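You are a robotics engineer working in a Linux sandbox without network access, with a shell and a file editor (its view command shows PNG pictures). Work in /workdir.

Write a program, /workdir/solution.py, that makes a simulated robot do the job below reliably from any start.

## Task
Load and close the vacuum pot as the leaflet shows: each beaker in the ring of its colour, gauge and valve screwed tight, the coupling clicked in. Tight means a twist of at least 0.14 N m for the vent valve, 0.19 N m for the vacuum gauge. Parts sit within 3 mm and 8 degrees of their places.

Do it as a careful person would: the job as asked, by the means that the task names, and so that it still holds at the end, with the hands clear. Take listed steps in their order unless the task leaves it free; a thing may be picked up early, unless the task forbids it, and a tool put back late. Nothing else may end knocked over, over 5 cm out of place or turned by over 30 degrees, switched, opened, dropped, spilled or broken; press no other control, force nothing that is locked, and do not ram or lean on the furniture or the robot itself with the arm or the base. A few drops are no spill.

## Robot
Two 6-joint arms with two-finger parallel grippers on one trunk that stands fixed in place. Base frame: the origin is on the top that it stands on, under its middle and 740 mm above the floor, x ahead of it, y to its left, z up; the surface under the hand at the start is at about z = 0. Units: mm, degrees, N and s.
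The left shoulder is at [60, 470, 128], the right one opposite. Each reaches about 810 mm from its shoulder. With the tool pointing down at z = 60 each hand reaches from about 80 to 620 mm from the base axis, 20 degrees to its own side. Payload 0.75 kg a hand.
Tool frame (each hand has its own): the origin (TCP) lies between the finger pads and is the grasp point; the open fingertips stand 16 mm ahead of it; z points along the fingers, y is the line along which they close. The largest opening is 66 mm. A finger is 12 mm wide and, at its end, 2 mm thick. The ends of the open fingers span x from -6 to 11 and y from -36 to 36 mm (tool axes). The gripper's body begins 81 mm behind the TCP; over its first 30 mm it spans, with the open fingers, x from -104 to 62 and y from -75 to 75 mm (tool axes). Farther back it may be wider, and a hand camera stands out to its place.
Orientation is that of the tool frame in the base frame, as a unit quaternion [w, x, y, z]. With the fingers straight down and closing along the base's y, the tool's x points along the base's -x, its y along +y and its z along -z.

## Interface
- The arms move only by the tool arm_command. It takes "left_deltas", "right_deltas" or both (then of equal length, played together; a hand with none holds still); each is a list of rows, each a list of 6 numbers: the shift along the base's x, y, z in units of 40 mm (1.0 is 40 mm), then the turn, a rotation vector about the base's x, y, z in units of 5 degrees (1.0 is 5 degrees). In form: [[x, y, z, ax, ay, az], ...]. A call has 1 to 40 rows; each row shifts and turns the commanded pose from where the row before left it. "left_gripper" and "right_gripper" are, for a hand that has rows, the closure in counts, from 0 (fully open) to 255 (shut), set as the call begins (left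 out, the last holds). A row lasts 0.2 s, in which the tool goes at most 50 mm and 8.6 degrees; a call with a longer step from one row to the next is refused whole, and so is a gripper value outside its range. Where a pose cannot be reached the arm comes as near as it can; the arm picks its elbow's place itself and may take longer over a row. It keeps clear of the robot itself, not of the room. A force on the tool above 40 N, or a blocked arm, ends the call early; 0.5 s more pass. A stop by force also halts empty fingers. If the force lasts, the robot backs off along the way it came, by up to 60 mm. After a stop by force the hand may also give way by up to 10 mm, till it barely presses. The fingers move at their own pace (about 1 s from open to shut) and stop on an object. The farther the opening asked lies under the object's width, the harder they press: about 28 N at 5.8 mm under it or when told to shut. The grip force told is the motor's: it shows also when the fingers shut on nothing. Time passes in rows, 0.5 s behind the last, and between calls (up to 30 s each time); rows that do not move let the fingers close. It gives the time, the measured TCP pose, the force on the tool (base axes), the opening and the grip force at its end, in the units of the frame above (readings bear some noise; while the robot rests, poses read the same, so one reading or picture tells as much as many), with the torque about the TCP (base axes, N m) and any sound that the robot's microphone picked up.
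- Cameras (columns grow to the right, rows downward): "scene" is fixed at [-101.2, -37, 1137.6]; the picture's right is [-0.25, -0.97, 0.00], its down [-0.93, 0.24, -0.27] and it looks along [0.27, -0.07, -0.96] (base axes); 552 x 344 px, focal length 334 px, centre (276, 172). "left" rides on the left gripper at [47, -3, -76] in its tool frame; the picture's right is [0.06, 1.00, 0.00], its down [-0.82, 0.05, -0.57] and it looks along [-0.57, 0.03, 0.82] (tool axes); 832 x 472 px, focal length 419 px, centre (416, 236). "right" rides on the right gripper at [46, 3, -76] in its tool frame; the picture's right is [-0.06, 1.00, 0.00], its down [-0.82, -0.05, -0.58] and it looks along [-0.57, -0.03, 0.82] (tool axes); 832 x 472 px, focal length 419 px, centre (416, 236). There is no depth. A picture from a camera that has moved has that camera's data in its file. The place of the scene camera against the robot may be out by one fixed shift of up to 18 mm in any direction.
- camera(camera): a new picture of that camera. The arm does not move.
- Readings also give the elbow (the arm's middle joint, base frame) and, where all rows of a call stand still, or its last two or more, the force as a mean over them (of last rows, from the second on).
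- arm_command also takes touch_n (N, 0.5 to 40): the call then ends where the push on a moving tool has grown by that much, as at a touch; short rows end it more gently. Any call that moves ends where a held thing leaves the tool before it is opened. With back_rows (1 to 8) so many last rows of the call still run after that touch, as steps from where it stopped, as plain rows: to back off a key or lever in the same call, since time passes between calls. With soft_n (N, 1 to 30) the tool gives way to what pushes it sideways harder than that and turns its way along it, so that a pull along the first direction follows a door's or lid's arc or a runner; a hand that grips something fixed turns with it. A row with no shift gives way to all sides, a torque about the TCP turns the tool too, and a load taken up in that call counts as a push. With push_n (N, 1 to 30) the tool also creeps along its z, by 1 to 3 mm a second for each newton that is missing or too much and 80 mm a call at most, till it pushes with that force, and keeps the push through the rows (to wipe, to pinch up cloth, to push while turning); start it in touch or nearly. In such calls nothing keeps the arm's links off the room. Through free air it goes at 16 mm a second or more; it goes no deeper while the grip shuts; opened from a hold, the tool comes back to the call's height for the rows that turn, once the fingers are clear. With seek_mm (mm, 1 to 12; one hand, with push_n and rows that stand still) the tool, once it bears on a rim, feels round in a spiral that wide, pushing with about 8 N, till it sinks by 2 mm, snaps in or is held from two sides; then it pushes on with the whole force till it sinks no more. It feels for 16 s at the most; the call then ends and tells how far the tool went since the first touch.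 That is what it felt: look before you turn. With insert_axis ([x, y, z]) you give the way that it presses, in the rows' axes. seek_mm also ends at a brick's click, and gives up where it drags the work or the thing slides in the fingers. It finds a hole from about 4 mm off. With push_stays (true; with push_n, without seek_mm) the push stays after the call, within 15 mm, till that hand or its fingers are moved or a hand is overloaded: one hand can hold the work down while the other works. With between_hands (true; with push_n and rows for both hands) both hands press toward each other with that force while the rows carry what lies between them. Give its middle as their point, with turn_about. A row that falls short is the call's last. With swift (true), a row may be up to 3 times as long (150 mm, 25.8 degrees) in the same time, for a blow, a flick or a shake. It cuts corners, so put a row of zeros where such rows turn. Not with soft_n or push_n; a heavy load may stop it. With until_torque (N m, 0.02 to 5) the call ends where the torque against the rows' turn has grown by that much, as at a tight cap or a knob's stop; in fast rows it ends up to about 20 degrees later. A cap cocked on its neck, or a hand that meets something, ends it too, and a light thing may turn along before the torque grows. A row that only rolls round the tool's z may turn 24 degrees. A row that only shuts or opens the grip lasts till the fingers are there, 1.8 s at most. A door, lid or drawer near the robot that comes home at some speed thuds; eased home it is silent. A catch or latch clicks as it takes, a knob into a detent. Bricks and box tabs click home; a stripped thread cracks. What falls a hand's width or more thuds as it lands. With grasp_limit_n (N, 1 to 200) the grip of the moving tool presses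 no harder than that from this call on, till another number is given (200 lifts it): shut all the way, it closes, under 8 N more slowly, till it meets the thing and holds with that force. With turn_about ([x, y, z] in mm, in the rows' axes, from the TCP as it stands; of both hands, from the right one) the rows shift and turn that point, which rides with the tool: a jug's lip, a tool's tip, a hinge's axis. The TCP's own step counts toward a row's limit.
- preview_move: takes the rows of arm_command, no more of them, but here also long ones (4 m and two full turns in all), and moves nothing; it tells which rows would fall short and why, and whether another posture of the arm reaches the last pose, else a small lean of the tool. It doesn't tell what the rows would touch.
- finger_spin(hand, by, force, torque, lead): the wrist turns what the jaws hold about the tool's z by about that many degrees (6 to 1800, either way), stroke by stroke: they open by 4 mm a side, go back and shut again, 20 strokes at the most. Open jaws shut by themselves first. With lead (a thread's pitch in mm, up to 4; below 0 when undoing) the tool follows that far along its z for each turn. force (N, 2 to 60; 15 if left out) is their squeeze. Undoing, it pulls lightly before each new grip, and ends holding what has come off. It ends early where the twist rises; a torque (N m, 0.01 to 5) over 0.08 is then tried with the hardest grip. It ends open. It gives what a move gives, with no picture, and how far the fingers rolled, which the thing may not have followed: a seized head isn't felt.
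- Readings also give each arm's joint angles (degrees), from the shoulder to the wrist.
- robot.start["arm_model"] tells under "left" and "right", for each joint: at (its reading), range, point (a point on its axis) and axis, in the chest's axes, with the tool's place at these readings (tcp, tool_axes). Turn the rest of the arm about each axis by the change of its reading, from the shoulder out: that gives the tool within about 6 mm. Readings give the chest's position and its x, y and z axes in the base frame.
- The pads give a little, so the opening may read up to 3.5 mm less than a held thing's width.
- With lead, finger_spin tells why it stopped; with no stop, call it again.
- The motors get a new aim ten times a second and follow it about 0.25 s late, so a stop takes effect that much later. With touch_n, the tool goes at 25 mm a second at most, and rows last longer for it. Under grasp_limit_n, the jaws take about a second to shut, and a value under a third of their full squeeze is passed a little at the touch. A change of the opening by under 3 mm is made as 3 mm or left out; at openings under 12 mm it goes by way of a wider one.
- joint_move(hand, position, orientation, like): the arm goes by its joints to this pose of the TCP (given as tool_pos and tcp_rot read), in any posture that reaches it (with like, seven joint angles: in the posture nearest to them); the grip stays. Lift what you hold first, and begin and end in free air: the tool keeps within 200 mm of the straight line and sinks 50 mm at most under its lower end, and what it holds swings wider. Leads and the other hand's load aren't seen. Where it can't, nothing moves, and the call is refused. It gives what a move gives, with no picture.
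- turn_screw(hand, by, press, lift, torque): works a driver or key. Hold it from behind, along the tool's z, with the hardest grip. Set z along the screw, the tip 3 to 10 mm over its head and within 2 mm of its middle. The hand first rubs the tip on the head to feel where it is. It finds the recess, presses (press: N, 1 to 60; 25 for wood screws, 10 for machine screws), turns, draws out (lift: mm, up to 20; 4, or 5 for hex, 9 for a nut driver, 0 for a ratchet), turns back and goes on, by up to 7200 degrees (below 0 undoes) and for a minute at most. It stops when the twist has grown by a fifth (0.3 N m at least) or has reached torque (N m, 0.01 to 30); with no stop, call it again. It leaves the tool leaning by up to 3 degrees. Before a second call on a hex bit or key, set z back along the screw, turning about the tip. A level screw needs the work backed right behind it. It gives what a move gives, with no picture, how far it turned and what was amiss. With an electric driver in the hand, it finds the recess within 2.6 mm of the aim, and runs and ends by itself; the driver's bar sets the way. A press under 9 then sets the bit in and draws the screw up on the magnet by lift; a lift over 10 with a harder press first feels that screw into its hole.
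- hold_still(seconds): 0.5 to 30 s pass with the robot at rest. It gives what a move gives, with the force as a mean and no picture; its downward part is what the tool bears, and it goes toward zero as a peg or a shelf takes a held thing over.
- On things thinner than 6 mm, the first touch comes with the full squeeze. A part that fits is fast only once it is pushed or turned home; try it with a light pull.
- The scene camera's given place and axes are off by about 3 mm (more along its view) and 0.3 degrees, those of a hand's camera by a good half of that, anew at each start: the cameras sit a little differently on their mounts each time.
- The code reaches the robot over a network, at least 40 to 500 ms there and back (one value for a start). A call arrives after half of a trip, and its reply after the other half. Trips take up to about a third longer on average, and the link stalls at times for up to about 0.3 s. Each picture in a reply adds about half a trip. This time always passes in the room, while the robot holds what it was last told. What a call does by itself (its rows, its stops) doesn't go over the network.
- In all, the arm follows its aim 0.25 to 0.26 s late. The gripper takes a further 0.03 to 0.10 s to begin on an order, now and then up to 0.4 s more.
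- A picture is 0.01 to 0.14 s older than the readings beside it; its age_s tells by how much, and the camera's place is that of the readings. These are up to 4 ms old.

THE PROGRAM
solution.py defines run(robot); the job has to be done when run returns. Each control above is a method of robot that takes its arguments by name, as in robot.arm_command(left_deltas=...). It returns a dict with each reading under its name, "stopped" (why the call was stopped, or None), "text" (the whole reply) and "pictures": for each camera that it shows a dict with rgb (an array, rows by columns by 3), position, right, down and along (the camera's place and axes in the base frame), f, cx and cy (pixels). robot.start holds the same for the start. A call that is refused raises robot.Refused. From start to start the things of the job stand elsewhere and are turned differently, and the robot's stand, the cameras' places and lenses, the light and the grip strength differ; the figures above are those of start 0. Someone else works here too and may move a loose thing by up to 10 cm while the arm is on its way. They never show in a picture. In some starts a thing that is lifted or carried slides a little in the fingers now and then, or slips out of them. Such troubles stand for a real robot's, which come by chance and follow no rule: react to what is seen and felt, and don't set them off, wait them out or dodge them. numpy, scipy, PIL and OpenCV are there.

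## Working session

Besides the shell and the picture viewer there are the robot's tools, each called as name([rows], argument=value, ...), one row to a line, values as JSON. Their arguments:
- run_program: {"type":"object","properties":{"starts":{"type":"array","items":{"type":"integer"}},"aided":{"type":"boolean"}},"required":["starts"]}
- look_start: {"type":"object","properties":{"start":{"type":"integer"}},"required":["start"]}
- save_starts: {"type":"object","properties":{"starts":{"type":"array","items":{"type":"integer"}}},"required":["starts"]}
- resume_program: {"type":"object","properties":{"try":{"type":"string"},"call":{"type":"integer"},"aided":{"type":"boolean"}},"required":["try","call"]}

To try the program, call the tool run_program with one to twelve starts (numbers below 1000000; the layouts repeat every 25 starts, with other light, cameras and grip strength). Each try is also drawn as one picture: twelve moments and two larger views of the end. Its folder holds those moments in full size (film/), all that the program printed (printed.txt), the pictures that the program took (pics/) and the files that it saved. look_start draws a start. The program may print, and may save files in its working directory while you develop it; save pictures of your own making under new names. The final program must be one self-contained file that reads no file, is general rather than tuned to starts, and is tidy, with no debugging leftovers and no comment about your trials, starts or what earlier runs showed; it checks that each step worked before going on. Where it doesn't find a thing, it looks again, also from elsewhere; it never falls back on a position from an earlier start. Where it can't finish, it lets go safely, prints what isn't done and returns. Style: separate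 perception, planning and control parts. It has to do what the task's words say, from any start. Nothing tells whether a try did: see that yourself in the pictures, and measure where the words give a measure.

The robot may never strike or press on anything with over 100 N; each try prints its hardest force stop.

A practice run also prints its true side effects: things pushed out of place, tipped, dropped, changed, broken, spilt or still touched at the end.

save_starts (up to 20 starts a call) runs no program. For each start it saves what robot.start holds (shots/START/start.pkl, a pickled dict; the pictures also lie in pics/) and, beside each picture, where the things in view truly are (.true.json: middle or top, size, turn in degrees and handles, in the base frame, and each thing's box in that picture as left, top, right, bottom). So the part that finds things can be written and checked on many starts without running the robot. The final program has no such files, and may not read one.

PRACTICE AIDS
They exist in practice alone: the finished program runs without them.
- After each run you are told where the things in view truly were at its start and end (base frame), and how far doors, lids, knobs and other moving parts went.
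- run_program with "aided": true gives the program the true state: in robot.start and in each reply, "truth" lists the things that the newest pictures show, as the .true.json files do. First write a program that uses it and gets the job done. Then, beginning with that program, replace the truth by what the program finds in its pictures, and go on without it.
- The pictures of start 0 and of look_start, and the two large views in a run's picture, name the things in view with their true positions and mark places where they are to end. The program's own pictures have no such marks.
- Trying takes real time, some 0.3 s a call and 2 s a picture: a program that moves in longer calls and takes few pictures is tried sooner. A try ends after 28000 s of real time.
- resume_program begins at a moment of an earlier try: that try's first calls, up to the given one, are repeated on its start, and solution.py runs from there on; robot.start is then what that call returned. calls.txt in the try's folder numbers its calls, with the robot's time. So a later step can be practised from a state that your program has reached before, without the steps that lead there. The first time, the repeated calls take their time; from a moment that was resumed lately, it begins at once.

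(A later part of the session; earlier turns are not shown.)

```bash
cd /workdir; cat src/20_perception.py
```

```text
# --------------------------------------------------------------------------------------
# Perception: pictures
# --------------------------------------------------------------------------------------

# Log ratios red/green and blue/green, log brightness against the picture's bright parts; then their spreads.
COLOURS = {
    "red": ((1.05, 0.04, -0.7), (0.7, 0.2, 1.1)),
    "orange": ((0.72, -0.44, -0.5), (0.22, 0.22, 0.8)),
    "blue": ((-0.4, 0.4, -0.7), (0.3, 0.24, 1.0)),
    "teal": ((-0.22, 0.0, -0.5), (0.16, 0.14, 0.7)),
    "brass": ((0.27, -0.95, -0.7), (0.2, 0.45, 1.2)),
    "white": ((0.0, -0.02, 0.3), (0.14, 0.14, 0.35)),
    "black": ((0.03, -0.03, -1.2), (0.2, 0.2, 0.8)),
}

# A finger as its own camera sees it: x, y beyond half the opening, and z in the tool frame.
FINGER = np.array([[-26, 6, -57], [-1.5, 0, 16], [8.5, 0, 16], [20, 21, -35.5], [28, 23, -47], [28, 70, -47],
                   [-26, 110, -57]], float)


def camera_pose(shot):
    """The camera's pose as the readings give it."""
    left, _, right = np.linalg.svd(np.array([shot["right"], shot["down"], shot["along"]]).T)
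    return pose(shot["position"], left @ right)


def sample(image, pixels):
    """An image's values at a two-dimensional array of places."""
    if not pixels.size:
        return np.zeros(pixels.shape[:2] + image.shape[2:], image.dtype)
    return cv2.remap(image, pixels.astype(np.float32), None, cv2.INTER_LINEAR)


class Picture:
    """A hand camera's picture, with the maps that models are matched against."""

    FULL_SCALE = 30000

    def __init__(self, shot, calibration, opening):
        self.calibration = calibration
        self.reading = camera_pose(shot)
        self.focal = float(shot["f"])
        self.centre = np.array([shot["cx"], shot["cy"]], np.float32) - 0.5
        self.rgb = np.asarray(shot["rgb"], np.uint8)
        smooth = cv2.GaussianBlur(np.sqrt(self.rgb.astype(np.float32) + 8), (0, 0), 0.7)
        self.slope_x = cv2.Sobel(smooth, cv2.CV_32F, 1, 0, scale=1 / 8)
        self.slope_y = cv2.Sobel(smooth, cv2.CV_32F, 0, 1, scale=1 / 8)
        self.clear = self._clear_of_fingers(opening)
        strength = np.sqrt((self.slope_x ** 2 + self.slope_y ** 2).sum(axis=2))
        self.grain = max(0.02, float(np.median(strength[self.clear > 0])))
        self._maps = {}

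    @property
    def camera(self):
        return self.calibration.camera(self.reading)

    def _clear_of_fingers(self, opening):
        clear = np.ones(self.rgb.shape[:2], np.uint8)
        for sign in (1, -1):
            outline = apply(inverse(self.calibration.mount), (FINGER + [0, opening / 2, 0]) * [1, sign, 1])
            cv2.fillPoly(clear, [np.round(self.project(outline)).astype(np.int32)], 0)
        clear = cv2.erode(clear, cv2.getStructuringElement(cv2.MORPH_ELLIPSE, (17, 17)))
        return np.pad(clear[3:-3, 3:-3], 3).astype(np.float32)

    def project(self, points):
        """Pixels of points in the camera's frame."""
        return self.centre + self.focal * points[..., :2] / np.maximum(points[..., 2:], 1e-3)

    def normals(self, points, tangents):
        """Unit normals, in the picture, of edges in the camera's frame."""
        along = tangents[..., :2] * points[..., 2:] - points[..., :2] * tangents[..., 2:]
        along = along / (np.hypot(along[..., :1], along[..., 1:]) + 1e-9)
        return np.concatenate([along[..., 1:], -along[..., :1]], axis=-1)

    def shows(self, points):
        return sample(self.clear, self.project(points)[None])[0] > 0.99

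    def tones(self):
        """Each pixel's colour in the terms of COLOURS."""
        red, green, blue = cv2.split(np.log(cv2.GaussianBlur(self.rgb.astype(np.float32), (0, 0), 0.8) + 6))
        bright = (red + green + blue) / 3
        return red - green, blue - green, bright - np.float32(np.percentile(bright[::3, ::3][self.clear[::3, ::3] > 0], 75))

    def _field(self, kind):
        if kind == "edges":
            xx, yy, xy = (np.einsum("ijk,ijk->ij", *pair) for pair in (
                (self.slope_x, self.slope_x), (self.slope_y, self.slope_y), (self.slope_x, self.slope_y)))
            return np.dstack([xx - yy, 2 * xy]) * (self.clear / (xx + yy + (4 * self.grain) ** 2))[..., None]
        misfits = (np.square((tone - middle) / spread) for tone, middle, spread in zip(self.tones(), *COLOURS[kind]))
        return self.clear * np.exp(-0.5 * sum(map(np.square, misfits)))

    def measure(self, kind, blur, points):
        """How much of a colour or, for "edges", of an edge with its doubled angle shows at the points.

        The maps are kept as whole numbers and, the more they are blurred, at ever lower resolution.
        """
        zoom = min(1.0, 1.1 / blur)
        if kind not in self._maps:
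            self._maps[kind] = (self._field(kind) * self.FULL_SCALE).astype(np.int16)
        if (kind, blur) not in self._maps:
            self._maps[kind, blur] = cv2.resize(cv2.GaussianBlur(self._maps[kind], (0, 0), blur), None, fx=zoom, fy=zoom)
        return sample(self._maps[kind, blur], (self.project(points) + 0.5) * zoom - 0.5) / np.float32(self.FULL_SCALE)

    def edges_near(self, pixels, normals, window):
        """For each model point, the offset along its normal of the likeliest edge, and a weight."""
        steps = np.arange(-window - 0.5, window + 0.75, 0.5)
        places = pixels[:, None] + steps[:, None] * normals[:, None]
        slope_x, slope_y = sample(self.slope_x, places), sample(self.slope_y, places)
        normal_x, normal_y = normals[:, 0, None, None], normals[:, 1, None, None]
        across = np.linalg.norm(slope_x * normal_x + slope_y * normal_y, axis=2)
        along = np.linalg.norm(slope_x * normal_y - slope_y * normal_x, axis=2)
        before, middle, after = across[:, :-2], across[:, 1:-1], across[:, 2:]
        peaks = (middle >= before) & (middle > after) & (middle > 1.7 * along[:, 1:-1]) & (middle > 2 * self.grain)
        peaks = peaks * middle / (middle + 4 * self.grain) * (sample(self.clear, places[:, 1:-1]) > 0.99)
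        best = np.arange(len(pixels)), np.argmax(peaks * np.exp(-1.5 * (steps[1:-1] / window) ** 2), axis=1)
        bend = np.minimum(before[best] - 2 * middle[best] + after[best], -1e-6)
        return steps[1:-1][best[1]] + np.clip(0.25 * (before[best] - after[best]) / bend, -0.5, 0.5), peaks[best]


# --------------------------------------------------------------------------------------
# Perception: what the things look like
# --------------------------------------------------------------------------------------

def circle(radius, z, x=0.0, y=0.0):
    """Points and tangents of a level circle."""
    angles = np.linspace(0, 2 * np.pi, int(np.clip(3 * radius, 24, 150)), endpoint=False)
    outward = np.c_[np.cos(angles), np.sin(angles), 0 * angles]
    return [x, y, z] + radius * outward, np.cross([0, 0, 1], outward)


def line(start, end):
    start, span = np.array(start, float), np.subtract(end, start)
    count = int(np.clip(np.linalg.norm(span) / 2, 6, 40))
    return start + np.linspace(0.1, 0.9, count)[:, None] * span, np.tile(span / np.linalg.norm(span), (count, 1))


def lines(*corners):
    return [line(start, end) for start, end in zip(corners, corners[1:])]


class Shape:
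    """A thing's edges, colours and bulk in its own frame, whose origin is the middle of its foot.

    patches: (colour, points); walls: cones (foot radius, foot z, top radius, top z) round the z axis, which
    show as outlines; solids: tubes (x, y, inner radius, outer radius, foot z, top z), which hide what is behind.
    """

    def __init__(self, edges, patches=(), walls=(), solids=(), keyed=False):
        self.edges, self.patches, self.walls, self.solids, self.keyed = edges, patches, walls, solids, keyed
        points = np.vstack([points for points, _ in edges])
        self.radius = float(np.hypot(points[:, 0], points[:, 1]).max())
        self.height = float(points[:, 2].max())
        self.size = len(points)
        self.sketch = [np.vstack([part[np.linspace(0, len(part), int(1.8 * len(part) ** 0.5), False, dtype=int)]
                                  for part in parts]) for parts in zip(*edges)]

    def outline(self, eye):
        """Points, tangents and edge numbers of all that may show as an edge from `eye`."""
        edges = list(self.edges)
        for foot_radius, foot_z, top_radius, top_z in self.walls:
            level = foot_radius + (top_radius - foot_radius) * (eye[2] - foot_z) / (top_z - foot_z)
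            spread = np.degrees(np.arccos(np.clip(level / max(np.hypot(eye[0], eye[1]), 1e-6), -1, 1)))
            for sign in (1, -1):
                outward = direction(bearing(eye) + sign * spread)
                edges.append(line(foot_radius * outward + [0, 0, foot_z], top_radius * outward + [0, 0, top_z]))
        numbers = np.concatenate([np.full(len(points), number) for number, (points, _) in enumerate(edges)])
        return np.vstack([points for points, _ in edges]), np.vstack([tangents for _, tangents in edges]), numbers

    def hides(self, points, eye):
        """Which of the points lie behind this shape's bulk."""
        hidden = np.zeros(len(points), bool)
        rays = eye - points
        rise = np.where(np.abs(rays[:, 2]) < 1e-6, 1e-6, rays[:, 2])
        for x, y, inner, outer, foot, top in self.solids:
            enter, leave = np.clip(np.sort([(foot + 0.3 - points[:, 2]) / rise, (top - 0.3 - points[:, 2]) / rise], 0), 0, 1)
            start, run = points[:, :2] - [x, y], rays[:, :2]
            nearest = np.clip(-(start * run).sum(axis=1) / ((run ** 2).sum(axis=1) + 1e-9), enter, leave)
            first, closest, last = (np.linalg.norm(start + part[:, None] * run, axis=1) for part in (enter, nearest, leave))
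            hidden |= (leave > enter) & (closest < outer - 0.2) & (np.maximum(first, last) > inner + 0.2)
        return hidden


BOARD_TOP = 8.0
SEATS = [("red", (30.4, 30.4)), ("white", (-30.4, 30.4)), ("grey", (30.4, -30.4)), ("red", (-30.4, -30.4))]
PORT_SPACING = 60.0

POT = Shape(
    [circle(78.7, 74), circle(80.3, 73.5), circle(92.5, 69), circle(78.0, 8.6),
     *lines((78, -3.9, 45.6), (69.1, -3.9, 45.6), (69.1, 3.9, 45.6), (78, 3.9, 45.6)),
     *(line((x, y, 10), (x, y, 45)) for x in (69.1, 78) for y in (-3.9, 3.9))],
    solids=[(0, 0, 78.7, 80.3, 0, 74), (0, 0, 80, 92.5, 66, 69), (73.3, 0, 0, 4, 8, 45.6)], keyed=True)
CARRIER = Shape(
    [circle(75.2, 4), circle(7, 58), *(circle(radius, 16, *seat) for _, seat in SEATS for radius in (17.7, 21.5)),
     *lines((75, -5.4, 4), (67.1, -5.4, 4), (67.1, 5.4, 4), (75, 5.4, 4))],
    patches=[("teal", circle(70, 4)[0][::5]),
             *((colour, circle(19.6, 16, *seat)[0][::4]) for colour, seat in SEATS if colour != "grey")],
    walls=[(7.5, 4, 7.5, 57)],
    solids=[(0, 0, 0, 75.2, 0, 4), (0, 0, 0, 7, 4, 58), *((*seat, 17.7, 21.5, 4, 16) for _, seat in SEATS)], keyed=True)
RESIN = np.vstack([circle(radius, 40.4)[0] for radius in (5, 10, 14)])
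PLAIN_BEAKER, RED_BEAKER = (
    Shape([circle(19.6, 52), circle(17.6, 52), circle(17.5, 40.4), circle(16.6, 0.3)], patches,
          walls=[(16.7, 2, 18.1, 40)], solids=[(0, 0, 0, 16.4, 0, 40.4)])
    for patches in ([], [("red", circle(12, 40.4)[0])]))
RING = Shape([circle(radius, z) for radius in (92, 82) for z in (11.7, 1.3)], [("orange", circle(87, 12)[0][::2])],
             solids=[(0, 0, 82, 92, 0, 12)])
LID = Shape(
    [circle(92.9, 23.9), circle(92.9, 13.6),
     *lines(*((10.9 * x, 73.6 * y, 44) for x, y in ((1, -1), (1, 1), (-1, 1), (-1, -1), (1, -1)))),
     *(circle(radius, 44, 0, y) for y in (PORT_SPACING, -PORT_SPACING) for radius in (9.65, 5.3)),
     circle(9.65, 44), circle(7.3, 44)],
    patches=[("red", circle(7.6, 44, 0, PORT_SPACING)[0][::2]), ("blue", circle(7.6, 44, 0, -PORT_SPACING)[0][::2])],
    solids=[(0, y, 0, 11, 24, 44) for y in range(-63, 64, 9)], keyed=True)
GAUGE = Shape([circle(20.05, 42.3), circle(23.05, 41), circle(23, 22)],
              [("white", circle(12, 42.3)[0]), ("black", circle(21.7, 41.4)[0][::2])],
              walls=[(23, 22, 23, 41)], solids=[(0, 0, 0, 22.8, 22, 41)])
VALVE = Shape([circle(12.3, 42), circle(12.3, 24.7), circle(3.65, 42)],
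              [("red", circle(8.5, 42)[0]), ("brass", circle(1.5, 42.5)[0][::4])],
              walls=[(12.8, 26, 12.8, 40)], solids=[(0, 0, 0, 12.3, 24.5, 42)])
COUPLING = Shape([circle(3.9, 52), circle(4.75, 35.4), circle(8.8, 33.5), circle(8.7, 14.5)],
                 [("blue", circle(7, 33.7)[0]), ("brass", circle(2, 52)[0][::3])],
                 walls=[(4.55, 35, 4.55, 49), (8.75, 14.5, 8.75, 33.5)],
                 solids=[(0, 0, 0, 4.4, 35, 52), (0, 0, 0, 8.7, 14.5, 33.7)])
```

```bash
cd /workdir; cat src/25_scene.py
```

```text
# --------------------------------------------------------------------------------------
# Perception: where the things are
# --------------------------------------------------------------------------------------

def motions(offsets):
    """Poses of shifts and rotation vectors, six numbers each."""
    offsets = np.asarray(offsets, float)
    result = np.tile(np.eye(4), offsets.shape[:-1] + (1, 1))
    result[..., :3, :3] = Rotation.from_rotvec(np.radians(offsets[..., 3:])).as_matrix()
    result[..., :3, 3] = offsets[..., :3]
    return result


def offset_between(first, second):
    return pose_error(np.eye(4), inverse(first) @ second)


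def variances(sideways, height, tilt, yaw):
    return np.diag(np.square([sideways, sideways, height, tilt, tilt, yaw], dtype=float))


def in_grip(along_pads, across_pads, swing, twist):
    """Covariance, in the tool's frame, of a thing that slides, swings and twists between the pads."""
    return np.diag(np.square([0.6 * along_pads, across_pads, along_pads, 0.25 * swing, swing, twist], dtype=float))


def carried(place):
    """How small motions of a frame show as motions of something fixed to it at `place`."""
    back = place[:3, :3].T
    return np.block([[back, back @ np.radians(np.cross(place[:3, 3], np.eye(3)))], [np.zeros((3, 3)), back]])


SEARCH_REACH = 190.0
STANDING = variances(2, 0.1, 0.05, 2)
MISLAID = variances(30, 0.1, 0.05, 30)


def grid(*axes):
    return np.array(np.meshgrid(*axes, indexing="ij"), float).reshape(len(axes), -1).T


def steps_within(reach, step):
    count = int(np.ceil(reach / step))
    return np.arange(-count, count + 1) * step


def upright(place, z):
    return pose([place[0, 3], place[1, 3], z], about_z(yaw_of(place)))


class Thing:
    """Something on the table. Its `place` is given against the tool of the arm that holds it (`holder`), or
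    against the thing that it has been put on (`base`), or else in the base frame."""

    def __init__(self, name, shape, foot_z):
        self.name, self.shape, self.foot_z = name, shape, foot_z
        self.place = pose([0, 0, foot_z])
        self.holder = self.base = None
        self.known = False

    @property
    def pose(self):
        if self.holder:
            return self.holder.tool @ self.place
        return self.base.pose @ self.place if self.base else self.place

    @property
    def stack(self):
        """The thing itself and all that it rests on."""
        return [self] + (self.base.stack if self.base else [])

    @property
    def position(self):
        return self.pose[:3, 3]

    def rides_with(self, picture):
        """Whether it is held by the hand whose camera took the picture."""
        return self.holder is not None and self.holder.calibration is picture.calibration

    def seen_from(self, picture):
        """Its pose in a picture's camera frame."""
        if self.rides_with(picture):
            return inverse(picture.calibration.camera_in_tool()) @ self.place
        return inverse(picture.camera) @ self.pose

    def pixel_size(self, picture):
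        """How many mm a pixel spans at its top."""
        return np.linalg.norm(apply(self.seen_from(picture), [0, 0, self.shape.height])) / picture.focal


class Sighting:
    """A shape fitted to the edges of one picture.

    `seen` is its pose in the camera's frame; an offset d from there has the log likelihood
    pull.d - d.information.d / 2. `support` is the share of its edges in view that the picture bears out.
    """

    def __init__(self, picture, outline, start, prior, window):
        self.picture, self.seen = picture, start
        self.information, self.pull = np.zeros((6, 6)), np.zeros(6)
        self.support = self.count = 0
        points, tangents, numbers = outline
        stiffness = np.linalg.inv(prior)
        for width in np.r_[np.geomspace(window, 2.0, 2 + int(window / 2)), 2.0]:
            shown = picture.shows(apply(self.seen, points))
            shown &= np.bincount(numbers, shown)[numbers] > 3
            if shown.sum() < 12:
                self.support = 0
                return
            self._refine(points[shown], tangents[shown], numbers[shown], width, start, stiffness)

    def _refine(self, points, tangents, numbers, window, start, stiffness):
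        """One robust step. Each edge has an offset of its own, for errors of the model and for blur."""
        picture, rotation = self.picture, self.seen[:3, :3]
        placed = apply(self.seen, points)
        normals = picture.normals(placed, tangents @ rotation.T)
        misfit, quality = picture.edges_near(picture.project(placed), normals, window)
        scale = picture.focal / placed[:, 2:]
        outward = scale * np.c_[normals, -(normals * placed[:, :2]).sum(axis=1) / placed[:, 2]] @ rotation
        own = numbers[:, None] == np.unique(numbers)
        slopes = np.c_[outward, np.radians(np.cross(points, outward)), own]
        restraint = np.diag(np.r_[np.zeros(6), 1 / (0.25 ** 2 + (0.12 * (scale.T @ own)[0] / own.sum(axis=0)) ** 2)])
        prior = np.pad(stiffness, (0, own.shape[1]))
        drift = np.pad(offset_between(start, self.seen), (0, own.shape[1]))
        noise, step = window / 4, np.zeros(slopes.shape[1])
        for _ in range(4):
            weights = quality / (noise ** 2 + (misfit - slopes @ step) ** 2)
            normal = slopes.T @ (weights[:, None] * slopes) + restraint
            step = np.linalg.solve(normal + prior, slopes.T @ (weights * misfit) - prior @ drift)
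        self.seen = self.seen @ motions(step[:6])
        self.information = normal[:6, :6] - normal[:6, 6:] @ np.linalg.solve(normal[6:, 6:], normal[6:, :6])
        self.pull = stiffness @ (drift + step)[:6]
        self.count = len(points)
        self.support = float(np.mean((quality > 0) & (np.abs(misfit - slopes @ step) < 0.8)))
        self.detail = numbers, misfit - slopes[:, :6] @ step[:6], quality, scale[:, 0], picture.project(placed), normals


class Scene:
    """A Kalman filter over the errors of both arms and the places of all things."""

    GATE = 30.0
    NOISE = variances(0.15, 0.25, 0.15, 0.15)

    def __init__(self, calibrations, things):
        self.calibrations, self.things = list(calibrations), list(things)
        sizes = [len(Calibration.SPREAD)] * len(self.calibrations) + [6] * len(self.things)
        self.slots = {member: slice(end - size, end)
                      for member, size, end in zip(self.calibrations + self.things, sizes, np.cumsum(sizes))}
        self.covariance = np.zeros((sum(sizes), sum(sizes)))
        self.dice = np.random.default_rng(0)
        for calibration in self.calibrations:
            self.forget(calibration, np.diag(Calibration.SPREAD ** 2))

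    def forget(self, member, covariance):
        """Keep the estimate of an arm's errors or of a thing's place, but start its uncertainty afresh."""
        slot = self.slots[member]
        self.covariance[slot, :] = self.covariance[:, slot] = 0
        self.covariance[slot, slot] = covariance

    def loosen(self, thing, covariance):
        """Allow for a motion of a thing: in its own frame or, if it is held, in the tool's."""
        frame = carried(thing.place) if thing.holder else np.eye(6)
        self.covariance[self.slots[thing], self.slots[thing]] += frame @ covariance @ frame.T

    def put(self, thing, place, covariance, holder=None, base=None):
        thing.place, thing.holder, thing.base, thing.known = place, holder, base, True
        self.forget(thing, 0)
        self.loosen(thing, covariance)

    def slopes(self, thing, picture):
        """How the thing's pose in a picture depends on the state."""
        seen = thing.seen_from(picture)
        slopes = np.zeros((6, len(self.covariance)))
        for member in thing.stack:
            slopes[:, self.slots[member]] = carried(inverse(member.pose) @ thing.pose)
        for calibration in {picture.calibration, thing.holder.calibration if thing.holder else picture.calibration}:
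            for index, errors in enumerate(np.eye(len(Calibration.SPREAD)) * 1e-3):
                calibration.errors += errors
                slopes[:, self.slots[calibration].start + index] = offset_between(seen, thing.seen_from(picture)) / 1e-3
                calibration.errors -= errors
        return slopes

    def uncertainty(self, thing, picture):
        slopes = self.slopes(thing, picture)
        return slopes @ self.covariance @ slopes.T + self.NOISE

    def fuse(self, thing, sighting, roughness=1.0):
        """Take a sighting in, unless it is too surprising; returns how surprising it is."""
        slopes = self.slopes(thing, sighting.picture)
        shared = self.covariance @ slopes.T
        expected = slopes @ shared + self.NOISE * roughness ** 2
        information = sighting.information
        predicted = offset_between(sighting.seen, thing.seen_from(sighting.picture))
        gain = np.linalg.inv(np.eye(6) + information @ expected)
        force = gain @ (sighting.pull - information @ predicted)
        final = predicted + expected @ force
        surprise = final @ information @ final - 2 * sighting.pull @ final + force @ expected @ force
        if surprise < self.GATE:
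            change = shared @ force
            self.covariance -= shared @ gain @ information @ shared.T
            self.covariance = (self.covariance + self.covariance.T) / 2
            for calibration in self.calibrations:
                calibration.errors += change[self.slots[calibration]]
            for other in self.things:
                other.place = other.place @ motions(change[self.slots[other]])
        return surprise

    def hidden(self, thing, seen, points, picture):
        """Which points of a thing, at the pose `seen`, lie behind itself or another thing."""
        hidden = thing.shape.hides(points, inverse(seen)[:3, 3])
        for other in self.things:
            if other.known and other is not thing:
                to_other = inverse(other.seen_from(picture))
                hidden |= other.shape.hides(apply(to_other @ seen, points), to_other[:3, 3])
        return hidden

    def fit(self, thing, picture, seen, prior, window):
        points, tangents, numbers = thing.shape.outline(inverse(seen)[:3, 3])
        open_view = ~self.hidden(thing, seen, points, picture)
        return Sighting(picture, (points[open_view], tangents[open_view], numbers[open_view]), seen, prior, window)

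    def match(self, thing, picture, poses, blur):
        """How well the picture's edges and colours go with the thing at each of many poses in the camera's frame."""
        shape, middle = thing.shape, poses[len(poses) // 2]
        points, tangents = shape.sketch
        kept = ~shape.hides(points, inverse(middle)[:3, 3])
        rotations = poses[:, :3, :3].transpose(0, 2, 1).astype(np.float32)
        origins = poses[:, None, :3, 3].astype(np.float32)
        placed = points[kept].astype(np.float32) @ rotations + origins
        normals = picture.normals(placed, tangents[kept].astype(np.float32) @ rotations)
        field = picture.measure("edges", blur, placed)
        scores = np.sum(field[..., 0] * (normals[..., 0] ** 2 - normals[..., 1] ** 2)
                        + field[..., 1] * 2 * normals[..., 0] * normals[..., 1], axis=1) / max(kept.sum(), 1)
        for colour, patch in shape.patches:
            shares = picture.measure(colour, blur, patch.astype(np.float32) @ rotations + origins)
            scores += 0.6 / len(shape.patches) * shares.mean(axis=1)
        return scores

    def search(self, thing, pictures, reach, turning=0.0):
        """The offsets from its place, within `reach` and `turning`, at which the thing matches the pictures best."""
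        views = [(picture, thing.seen_from(picture)) for picture in pictures]
        pixel = min(thing.pixel_size(picture) for picture in pictures)
        deviations = np.sqrt(np.diag(self.uncertainty(thing, pictures[0])))
        rise, tilt = deviations[2], deviations[3:5].max()
        rises = [0.0] if rise * thing.shape.radius < 500 * pixel ** 2 else [-1.3 * rise, 0.0, 1.3 * rise]

        def scores(offsets, step):
            blur, poses = float(np.ceil(1.1 * step / pixel)) / 2, motions(offsets)
            return sum(self.match(thing, picture, seen @ poses, blur) for picture, seen in views)

        def refine(peak):
            for scale in (1.0, 0.7, 0.45, 0.3):
                fineness = max(scale * step, 2 * pixel)
                if thing.shape.keyed and scale in (1.0, 0.45):
                    near = grid(*peak[:5], steps_within(turning, fineness))
                    peak = near[np.argmax(scores(near, fineness))]
                ray = inverse(views[0][1] @ motions(peak))[:3, 3]
                draws = scale * self.dice.normal(size=(150, 6)) * [step / 2, step / 2, rise, tilt, tilt, step * thing.shape.keyed]
                draws[:, :2] += draws[:, 2:3] * np.clip(ray[:2] / ray[2], -2, 2)
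                near = peak + np.vstack([np.zeros(6), draws])
                rated = scores(near, fineness)
                peak = near[np.argmax(rated)]
            return rated.max(), peak

        step = max(4 * pixel, reach / (50 if thing.shape.radius < 50 else 32))
        offsets = grid(steps_within(reach, step), steps_within(reach, step), rises, 0, 0, 0)
        offsets = offsets[self.is_vacant(thing, apply(thing.pose, offsets[:, :3]))]
        coarse, found = scores(offsets, step) if len(offsets) else np.zeros(1), []
        least = max(0.6 * coarse.max(), 0.02)
        while len(found) < 5 and coarse.max() > least:
            peak = offsets[np.argmax(coarse)]
            coarse[np.hypot(*(offsets - peak)[:, :2].T) < 2.5 * step] = -np.inf
            found.append(refine(peak))
        found.sort(key=lambda candidate: -candidate[0])
        return [peak for score, peak in found if score >= 0.8 * found[0][0]]

    def search_grip(self, thing, picture, spread):
        """The offsets, drawn from the uncertainty of a held thing's place, at which it matches the picture best."""
        seen, root = thing.seen_from(picture), np.linalg.cholesky(spread)

        def ranked(centre, scale, count, blur):
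            offsets = centre + scale * self.dice.normal(size=(count, 6)) @ root.T
            return offsets[np.argsort(-self.match(thing, picture, seen @ motions(offsets), blur))]

        peaks = ranked(np.zeros(6), 1.2, 3000, 3.0)[:16:2]
        for scale, blur in ((0.3, 2.0), (0.15, 1.5), (0.07, 1.0)):
            peaks = [ranked(peak, scale, 120, blur)[0] for peak in peaks]
        return [np.zeros(6)] + peaks

    def is_vacant(self, thing, positions):
        """Whether no other thing of a like size is known to stand at each of the positions."""
        vacant = np.ones(len(positions), bool)
        for other in self.things:
            if other.known and other is not thing and max(other.shape.radius, thing.shape.radius) < 30:
                apart = positions - other.position
                vacant &= (np.hypot(apart[:, 0], apart[:, 1]) > other.shape.radius) | (np.abs(apart[:, 2]) > 30)
        return vacant

    def sight(self, thing, picture, reach=0.0, turning=0.0):
        """Fit the thing where it is expected, or within `reach` of there; None if it does not show."""
        seen, spread = thing.seen_from(picture), self.uncertainty(thing, picture)
        pixel = thing.pixel_size(picture)
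        deviations = np.sqrt(np.diag(spread))
        reach, turning = max(reach, 3 * deviations[:2].max()), max(turning, min(3 * deviations[5], 180))
        blur = np.hypot(0.5 * deviations[2], thing.shape.radius * np.radians(deviations[3:5].max())) / pixel
        if thing.holder and max(reach, 3 * deviations[2]) > 6 * pixel:
            offsets = self.search_grip(thing, picture, spread)
        elif reach > 3 * pixel and not thing.holder:
            offsets = self.search(thing, [picture], reach, turning)
        else:
            offsets = [np.zeros(6)]
        support, share = (0.55, 0.15) if reach > 6 else (0.42, 0.05)
        if thing.rides_with(picture):
            support = 0.6 if reach > 6 else 0.67
        prior = spread + variances(3 * pixel, 0.1, 0.1, 1.5)
        windows = [3.5] if blur < 1.5 else [3.5, 7.0]
        fits = [self.fit(thing, picture, seen @ motions(offset), prior, window) for offset in offsets for window in windows]
        fits = [fit for fit in fits if fit.support > support and fit.count >= max(20, share * thing.shape.size)]
        return max(fits, key=lambda fit: fit.support * fit.count ** 0.5, default=None)

    def observe(self, thing, picture):
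        """Refine a known thing's place, and the arm's errors, by a picture; returns whether it showed there."""
        sighting = self.sight(thing, picture)
        return sighting is not None and self.fuse(thing, sighting) < self.GATE

    def track(self, things, pictures, drifts):
        """Observe a thing and what it rests on, allowing ever more drift until it shows; returns those that showed."""
        missing = list(things)
        for drift in drifts:
            covariance, sought = self.covariance.copy(), missing
            for thing in sought:
                self.loosen(thing, drift)
            missing = [thing for thing in sought if not any([self.observe(thing, picture) for picture in pictures])]
            if missing == sought:
                self.covariance = covariance
            if things[0] not in missing:
                break
        return [thing for thing in things if thing not in missing]

    def calibrate(self, anchor, pictures):
        """A first estimate of an arm's errors from one large thing, which may be moved between two pictures."""
        calibration, height = pictures[0].calibration, anchor.place[2, 3]
        sightings = []
        for picture in pictures:
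            sighting = self.sight(anchor, picture, SEARCH_REACH, 40 if sightings else 180)
            if sighting and sighting.support > 0.6:
                sightings.append(sighting)
                anchor.place = upright(picture.camera @ sighting.seen, height)
        if len(sightings) < 4:
            return False

        def explain(moved_at):
            calibration.errors[:] = 0
            for roughness in (20, 6, 4):
                self.forget(calibration, np.diag(Calibration.SPREAD ** 2))
                cost = 8.0 if moved_at else 0.0
                for number, sighting in enumerate(sightings):
                    if number in (0, moved_at):
                        self.put(anchor, upright(sighting.picture.camera @ sighting.seen, height), MISLAID)
                    cost += min(self.fuse(anchor, sighting, roughness), self.GATE)
            return cost + np.sum((calibration.errors / Calibration.SPREAD) ** 2)

        explain(min(range(len(sightings)), key=explain))
        return True

    def discover(self, thing, pictures, reach):
        """Look for a standing thing, with all that it rests on, within `reach` of its place in several pictures at once."""
        bottom, origin = thing.stack[-1], thing.pose
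        place = bottom.place
        for offset in self.search(thing, pictures, reach, 180):
            bottom.place = upright(origin @ motions(offset) @ inverse(origin) @ place, place[2, 3])
            if any(self.sight(thing, picture) for picture in pictures):
                return True
        bottom.place = place
        return False

    def reconcile(self, pictures, roughness):
        """Estimate everything afresh from pictures of standing things, starting from what is known so far."""
        things = [thing for thing in self.things if thing.known]
        sightings = [(thing, self.sight(thing, picture)) for picture in pictures for thing in things]
        sightings = sorted((pair for pair in sightings if pair[1]), key=lambda pair: -pair[1].support * pair[1].count)
        for calibration in self.calibrations:
            self.forget(calibration, np.diag(Calibration.SPREAD ** 2))
        for thing in things:
            self.put(thing, upright(thing.place, thing.foot_z), MISLAID)
        for thing, sighting in sightings:
            self.fuse(thing, sighting, roughness)

    def resin_brightness(self, beaker, picture):
        """Log brightness of the resin in a beaker, leaving out glare; NaN where it does not show."""
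        seen = beaker.seen_from(picture)
        shown = picture.shows(apply(seen, RESIN)) & ~self.hidden(beaker, seen, RESIN + [0, 0, 0.5], picture)
        if shown.mean() < 0.5:
            return np.nan
        return np.percentile(sample(picture.tones()[2], picture.project(apply(seen, RESIN[shown]))[None]), 30)
```

```bash
cd /workdir; cat src/40_plan.py
```

```text
# --------------------------------------------------------------------------------------
# Planning: views, grasps and seats
# --------------------------------------------------------------------------------------

TRAVEL_HEIGHT = 195.0

# Views that cover the right arm's half of the table: target, heading, pitch, distance. The left arm's are mirrored.
SURVEY = [((150, -280, 10), -90, 0, 300), ((170, -280, 10), -40, 15, 280), ((150, -260, 10), 0, -10, 330),
          ((150, -240, 10), 60, -20, 330), ((190, -20, 40), 70, -10, 290), ((190, -20, 40), 120, -5, 260),
          ((120, -240, 10), 135, 0, 300), ((120, -260, 10), 190, -10, 320)]


def view_pose(arm, target, heading, pitch, distance):
    """The tool pose at which the camera looks at a target from a distance."""
    tool = tool_pose([0, 0, 0], heading, pitch)
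    camera = tool @ arm.calibration.camera_in_tool()
    return shifted(tool, target - apply(camera, [0, 0, distance]))


def survey_poses(arm, turned=0.0):
    sign = MIRROR[arm.side]
    views = (view_pose(arm, np.multiply(target, [1, sign, 1]), sign * (heading + turned), pitch, distance)
             for target, heading, pitch, distance in SURVEY)
    return list(filter(arm.reaches, views))


def poses_showing(arm, position, count):
    """Those survey poses, in their order, that have a position nearest to the middle of the picture."""
    def off_centre(tool):
        seen = apply(inverse(tool @ arm.calibration.camera_in_tool()), position)
        return np.arctan2(np.hypot(seen[0] / 1.5, seen[1]), seen[2])

    poses = survey_poses(arm)
    return [poses[index] for index in sorted(np.argsort([off_centre(tool) for tool in poses])[:count])]


def rest_pose(side):
    return tool_pose([230, -330 * MIRROR[side], 250], 30 * MIRROR[side])


def watch_pose(side, place):
    """From where a free hand looks on, clear of the other hand at work over a place."""
    return tool_pose([place[0] - 15, place[1] - 220 * MIRROR[side], 145], 86 * MIRROR[side], 30)


def finger_room(tool, opening, neighbours):
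    """How near the open fingers come to other things."""
    fingers = apply(tool, [[0, sign * (opening / 2 + 6), 0] for sign in (1, -1)])[:, :2]
    return min((np.linalg.norm(fingers - other.position[:2], axis=1).min() - other.shape.radius
                for other in neighbours), default=np.inf)


class SeatSearch:
    """Where to try a part next: `aim` is an offset (x, y, turn) from where the cameras show its seat.

    `play` is how far off the part still enters; an axis that is given none is not searched.
    """

    def __init__(self, play):
        self.scale = np.array([1 / size if size else 0 for size in play])
        self.spots = grid(*(size * steps_within(3.3, 0.28) if size else 0 for size in play))
        self.chances = np.exp(-1.5 * np.linalg.norm(self.spots * self.scale, axis=1))
        self.aim = np.zeros(3)
        self.swerves = [np.zeros(3)]

    def _near(self, offset):
        return np.linalg.norm((self.spots - offset) * self.scale, axis=1) < 1

    def missed(self, landing):
        """Go on to the likeliest spot that is left, less what the arm tends to swerve on its way down."""
        self.swerves.append((landing - self.aim) * (self.scale > 0))
        self.chances[self._near(landing)] *= 0.2
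        best = max(self.spots, key=lambda spot: self.chances[self._near(spot)].sum())
        self.aim = best - np.mean(self.swerves, axis=0)


class Part:
    """A thing, how it is gripped and where the leaflet wants it: at `seat` in the frame of the thing `base`.

    The TCP grips `grip_height` over the part's foot, where the part is `width` wide. On its way down the
    part is lined up at `clearance` over the seat; at `depth` over it the foot passes a narrow mouth, and
    from there it goes `free_depth` deep without force. The part is `engaged` once it stays there by itself,
    `fastened` once it is tight or has clicked, and `placed` once it has been seen to sit right.
    """

    grip_height = width = opening = weight = 0.0
    release_opening = None
    grip_force = FIRM
    clearance = depth = foot_radius = 0.0
    free_depth = 5.0
    play = (1.0, 1.0, 0.0)
    watched = False
    slack = last_slack = (0.7, 2.0, 0.7, 8.0)
    unsteady = in_grip(0.8, 0.8, 1.5, 2.0)
    sagging = in_grip(1.2, 0.2, 1.5, 0.5)

    def __init__(self, thing, base, seat):
        self.thing, self.base, self.seat = thing, base, pose(seat)
        self.arm = self.heading = self.picked_at = self.released_at = None
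        self.search = SeatSearch(self.play)
        self.engaged = self.fastened = self.placed = False

    def target(self, lift=0.0):
        return shifted(self.base.pose @ self.seat, [0, 0, lift])

    def deviation(self):
        """Its shift against its seat, its tilt and, if that matters, its turn."""
        offset = inverse(self.target()) @ self.thing.pose
        return offset[:3, 3], tilt_of(offset), yaw_of(offset) * self.thing.shape.keyed

    def insertion(self):
        """How far the middle of its foot is past the mouth."""
        return self.depth - self.deviation()[0][2]

    def has_entered(self):
        """Whether its foot is past the mouth all round."""
        return self.insertion() - self.foot_radius * np.radians(self.deviation()[1]) > 2.2

    def is_seated(self, tolerance=2.8):
        shift, tilt, yaw = self.deviation()
        return self.has_entered() and np.linalg.norm(shift) < tolerance and np.hypot(tilt, yaw) < 6.5

    def grip_point(self):
        return apply(self.thing.pose, [0, 0, self.grip_height])

    def grasps(self, neighbours):
        """Tool poses for gripping the part, the best first."""
        side = self.arm.side
        tools = [tool_pose(self.grip_point(), azimuth(side, self.thing.position) + turned * MIRROR[side])
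                 for turned in (0, -20, 20, -40, 40, -60, 60, -80, 80)]
        return sorted(tools, key=lambda tool: -min(finger_room(tool, self.opening, neighbours), 15))

    def seat_azimuth(self):
        return azimuth(self.arm.side, self.target()[:3, 3])

    def headings(self):
        """Headings for the hand that puts a round part down, the best first."""
        return [self.seat_azimuth()]

    def holding_pose(self, lift, drop=0.0):
        """The tool pose from which sinking by `drop` brings the held part to `lift` over its seat."""
        x, y, yaw = self.search.aim
        place = self.target(lift) @ pose([x, y, 0], about_z(yaw))
        if not self.thing.shape.keyed:
            place = place @ pose([0, 0, 0], about_z(self.heading - heading_of(place @ inverse(self.thing.place))))
        return self.arm.above(place @ inverse(self.thing.place), drop)


class Carrier(Part):
    """Its mouth is the top of the pot's rib."""

    grip_height, width, opening, weight = 46.0, 15.0, 40.0, 0.1
    clearance, depth, foot_radius = 80.0, 37.3, 75.0
    play = (0.0, 0.0, 1.1)
    watched = True
    slack = last_slack = (0.6, 2.0, 0.8, 0.5)

    def grasps(self, neighbours):
        """The post is gripped so that the hand looks away from its shoulder once the notch is at the rib."""
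        heading = self.seat_azimuth() + yaw_of(self.thing.pose) - yaw_of(self.target())
        return [tool_pose(self.grip_point(), heading + turned * MIRROR[self.arm.side])
                for turned in (20, 0, 45, -45, 90, -90)]


class Beaker(Part):
    grip_height, width, opening, release_opening, grip_force, weight = 48.0, 36.5, 54.0, 48.0, 15.0, 0.05
    clearance, depth, foot_radius = 72.0, 12.0, 16.6
    slack, last_slack = (0.8, 2.0, 1.0, 8.0), (0.5, 3.0, 1.5, 8.0)

    def grasps(self, neighbours):
        if np.linalg.norm(self.deviation()[0]) < 30:
            return [tool_pose(self.grip_point(), heading) for heading in self.headings()]
        return super().grasps(neighbours)

    def headings(self):
        """The fingers close across the line to the carrier's post, where they have most room."""
        outward = bearing(self.target()[:3, 3] - self.base.position)
        return sorted((outward, outward + 180), key=lambda heading: abs(wrap(heading - self.seat_azimuth())))


class Ring(Part):
    grip_height, width, opening, release_opening, weight = 21.0, 8.8, 30.0, 20.0, 0.06
    clearance, depth, foot_radius = 30.0, 5.0, 82.0
    play = (1.5, 1.5, 0.0)
    watched = True
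    unsteady = in_grip(1.0, 0.8, 3.0, 4.0)

    def grasps(self, neighbours):
        """By its wall, on the side away from the robot."""
        return [tool_pose(self.grip_point() + 87 * direction(heading - 90 * MIRROR[self.arm.side]), heading)
                for heading in self.headings()]

    def headings(self):
        return [heading * MIRROR[self.arm.side] for heading in (90, 60, 30, 0)]


class Lid(Part):
    grip_height, width, opening, weight = 44.0, 21.9, 44.0, 0.4
    clearance, depth, foot_radius = 30.0, 6.0, 76.0
    play = (2.0, 2.0, 0.0)
    watched = True
    slack = last_slack = (0.7, 2.0, 0.7, 1.0)

    def grasps(self, neighbours):
        return [tool_pose(self.grip_point(), yaw_of(self.thing.pose) + 90 * MIRROR[self.arm.side])]


class Fitting(Part):
    """It goes into a port of the lid."""

    free_depth = 4.0
    play = (0.9, 0.9, 0.0)
    slack, last_slack = (0.8, 2.0, 1.2, 8.0), (0.45, 3.0, 2.2, 12.0)
    unsteady = in_grip(0.4, 0.5, 1.2, 0.1)
    sagging = in_grip(0.2, 0.1, 0.5, 0.1)

    def __init__(self, thing, lid, port):
        super().__init__(thing, lid, [0, port, LID.height - self.depth])


class Threaded(Fitting):
    """It is screwed in by TURN degrees, in strokes that make use of the wrist's range."""

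    PITCH, TURN, STROKE = 1.5, 1440.0, 320.0
    depth = 10.0
    running_force = tight = 0.0

    def __init__(self, thing, lid, port):
        super().__init__(thing, lid, port)
        self.turned, self.twists = 0.0, []

    def has_slid(self):
        """Whether it sits too far off in the fingers to be turned by them."""
        if self.thing.holder is None:
            return False
        return np.linalg.norm(self.grip_point() - self.arm.tool[:3, 3]) > 4 or tilt_of(self.thing.place) > 4

    def tightness(self):
        """The last twists felt, beyond the friction of the first ones, as a multiple of what counts as tight."""
        if len(self.twists) < 2:
            return 0.0
        friction = np.median(self.twists[:5]) if len(self.twists) > 4 else 0.15
        return (np.mean(self.twists[-2:]) - min(friction, 0.15)) / self.tight

    def stroke_start(self):
        """The heading from which the wrist can turn a whole stroke."""
        return self.seat_azimuth() + self.STROKE / 2

    def regrip_pose(self):
        """Round the fitting as it stands, at the height that its turns so far have brought it to."""
        point = self.target(self.grip_height + self.PITCH * max(self.TURN - self.turned, 0) / 360)[:3, 3]
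        return tool_pose([*self.grip_point()[:2], point[2]], self.stroke_start())

    def headings(self):
        """Looking across the lid's bar, the camera sees the ports on both sides of the fingers."""
        return [yaw_of(self.base.pose) + 180, self.stroke_start()]


class Gauge(Threaded):
    grip_height, width, opening, release_opening, weight = 37.0, 44.7, 66.0, 57.0, 0.08
    running_force, tight = 6.0, 0.19


class Valve(Threaded):
    grip_height, width, opening, release_opening, weight = 38.0, 24.5, 44.0, 36.0, 0.04
    running_force, tight = 11.0, 0.14


class Coupling(Fitting):
    """It is carried by its sleeve, and pushed home by fingers that close on its barb and bear on the sleeve."""

    BARB_HEIGHT, BARB_WIDTH = 53.0, 8.5
    grip_height, width, opening, release_opening, weight = 32.5, 16.5, 32.0, 25.0, 0.03
    depth = 14.0

    def regrip_pose(self):
        return tool_pose([*self.target()[:2, 3], self.thing.position[2] + self.BARB_HEIGHT], self.seat_azimuth())

    def grasps(self, neighbours):
        """Close to the shoulder the hand has to lean outwards and grip with the near edge of its pads."""
        outward = azimuth(self.arm.side, self.thing.position)
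        return [tool_pose(self.grip_point() + offset * direction(outward), outward - 10 * MIRROR[self.arm.side], -15)
                for offset in (4, 5.5, 7, 8.5)]

    def headings(self):
        return [self.seat_azimuth() + turned * MIRROR[self.arm.side] for turned in (10, -10)]
```

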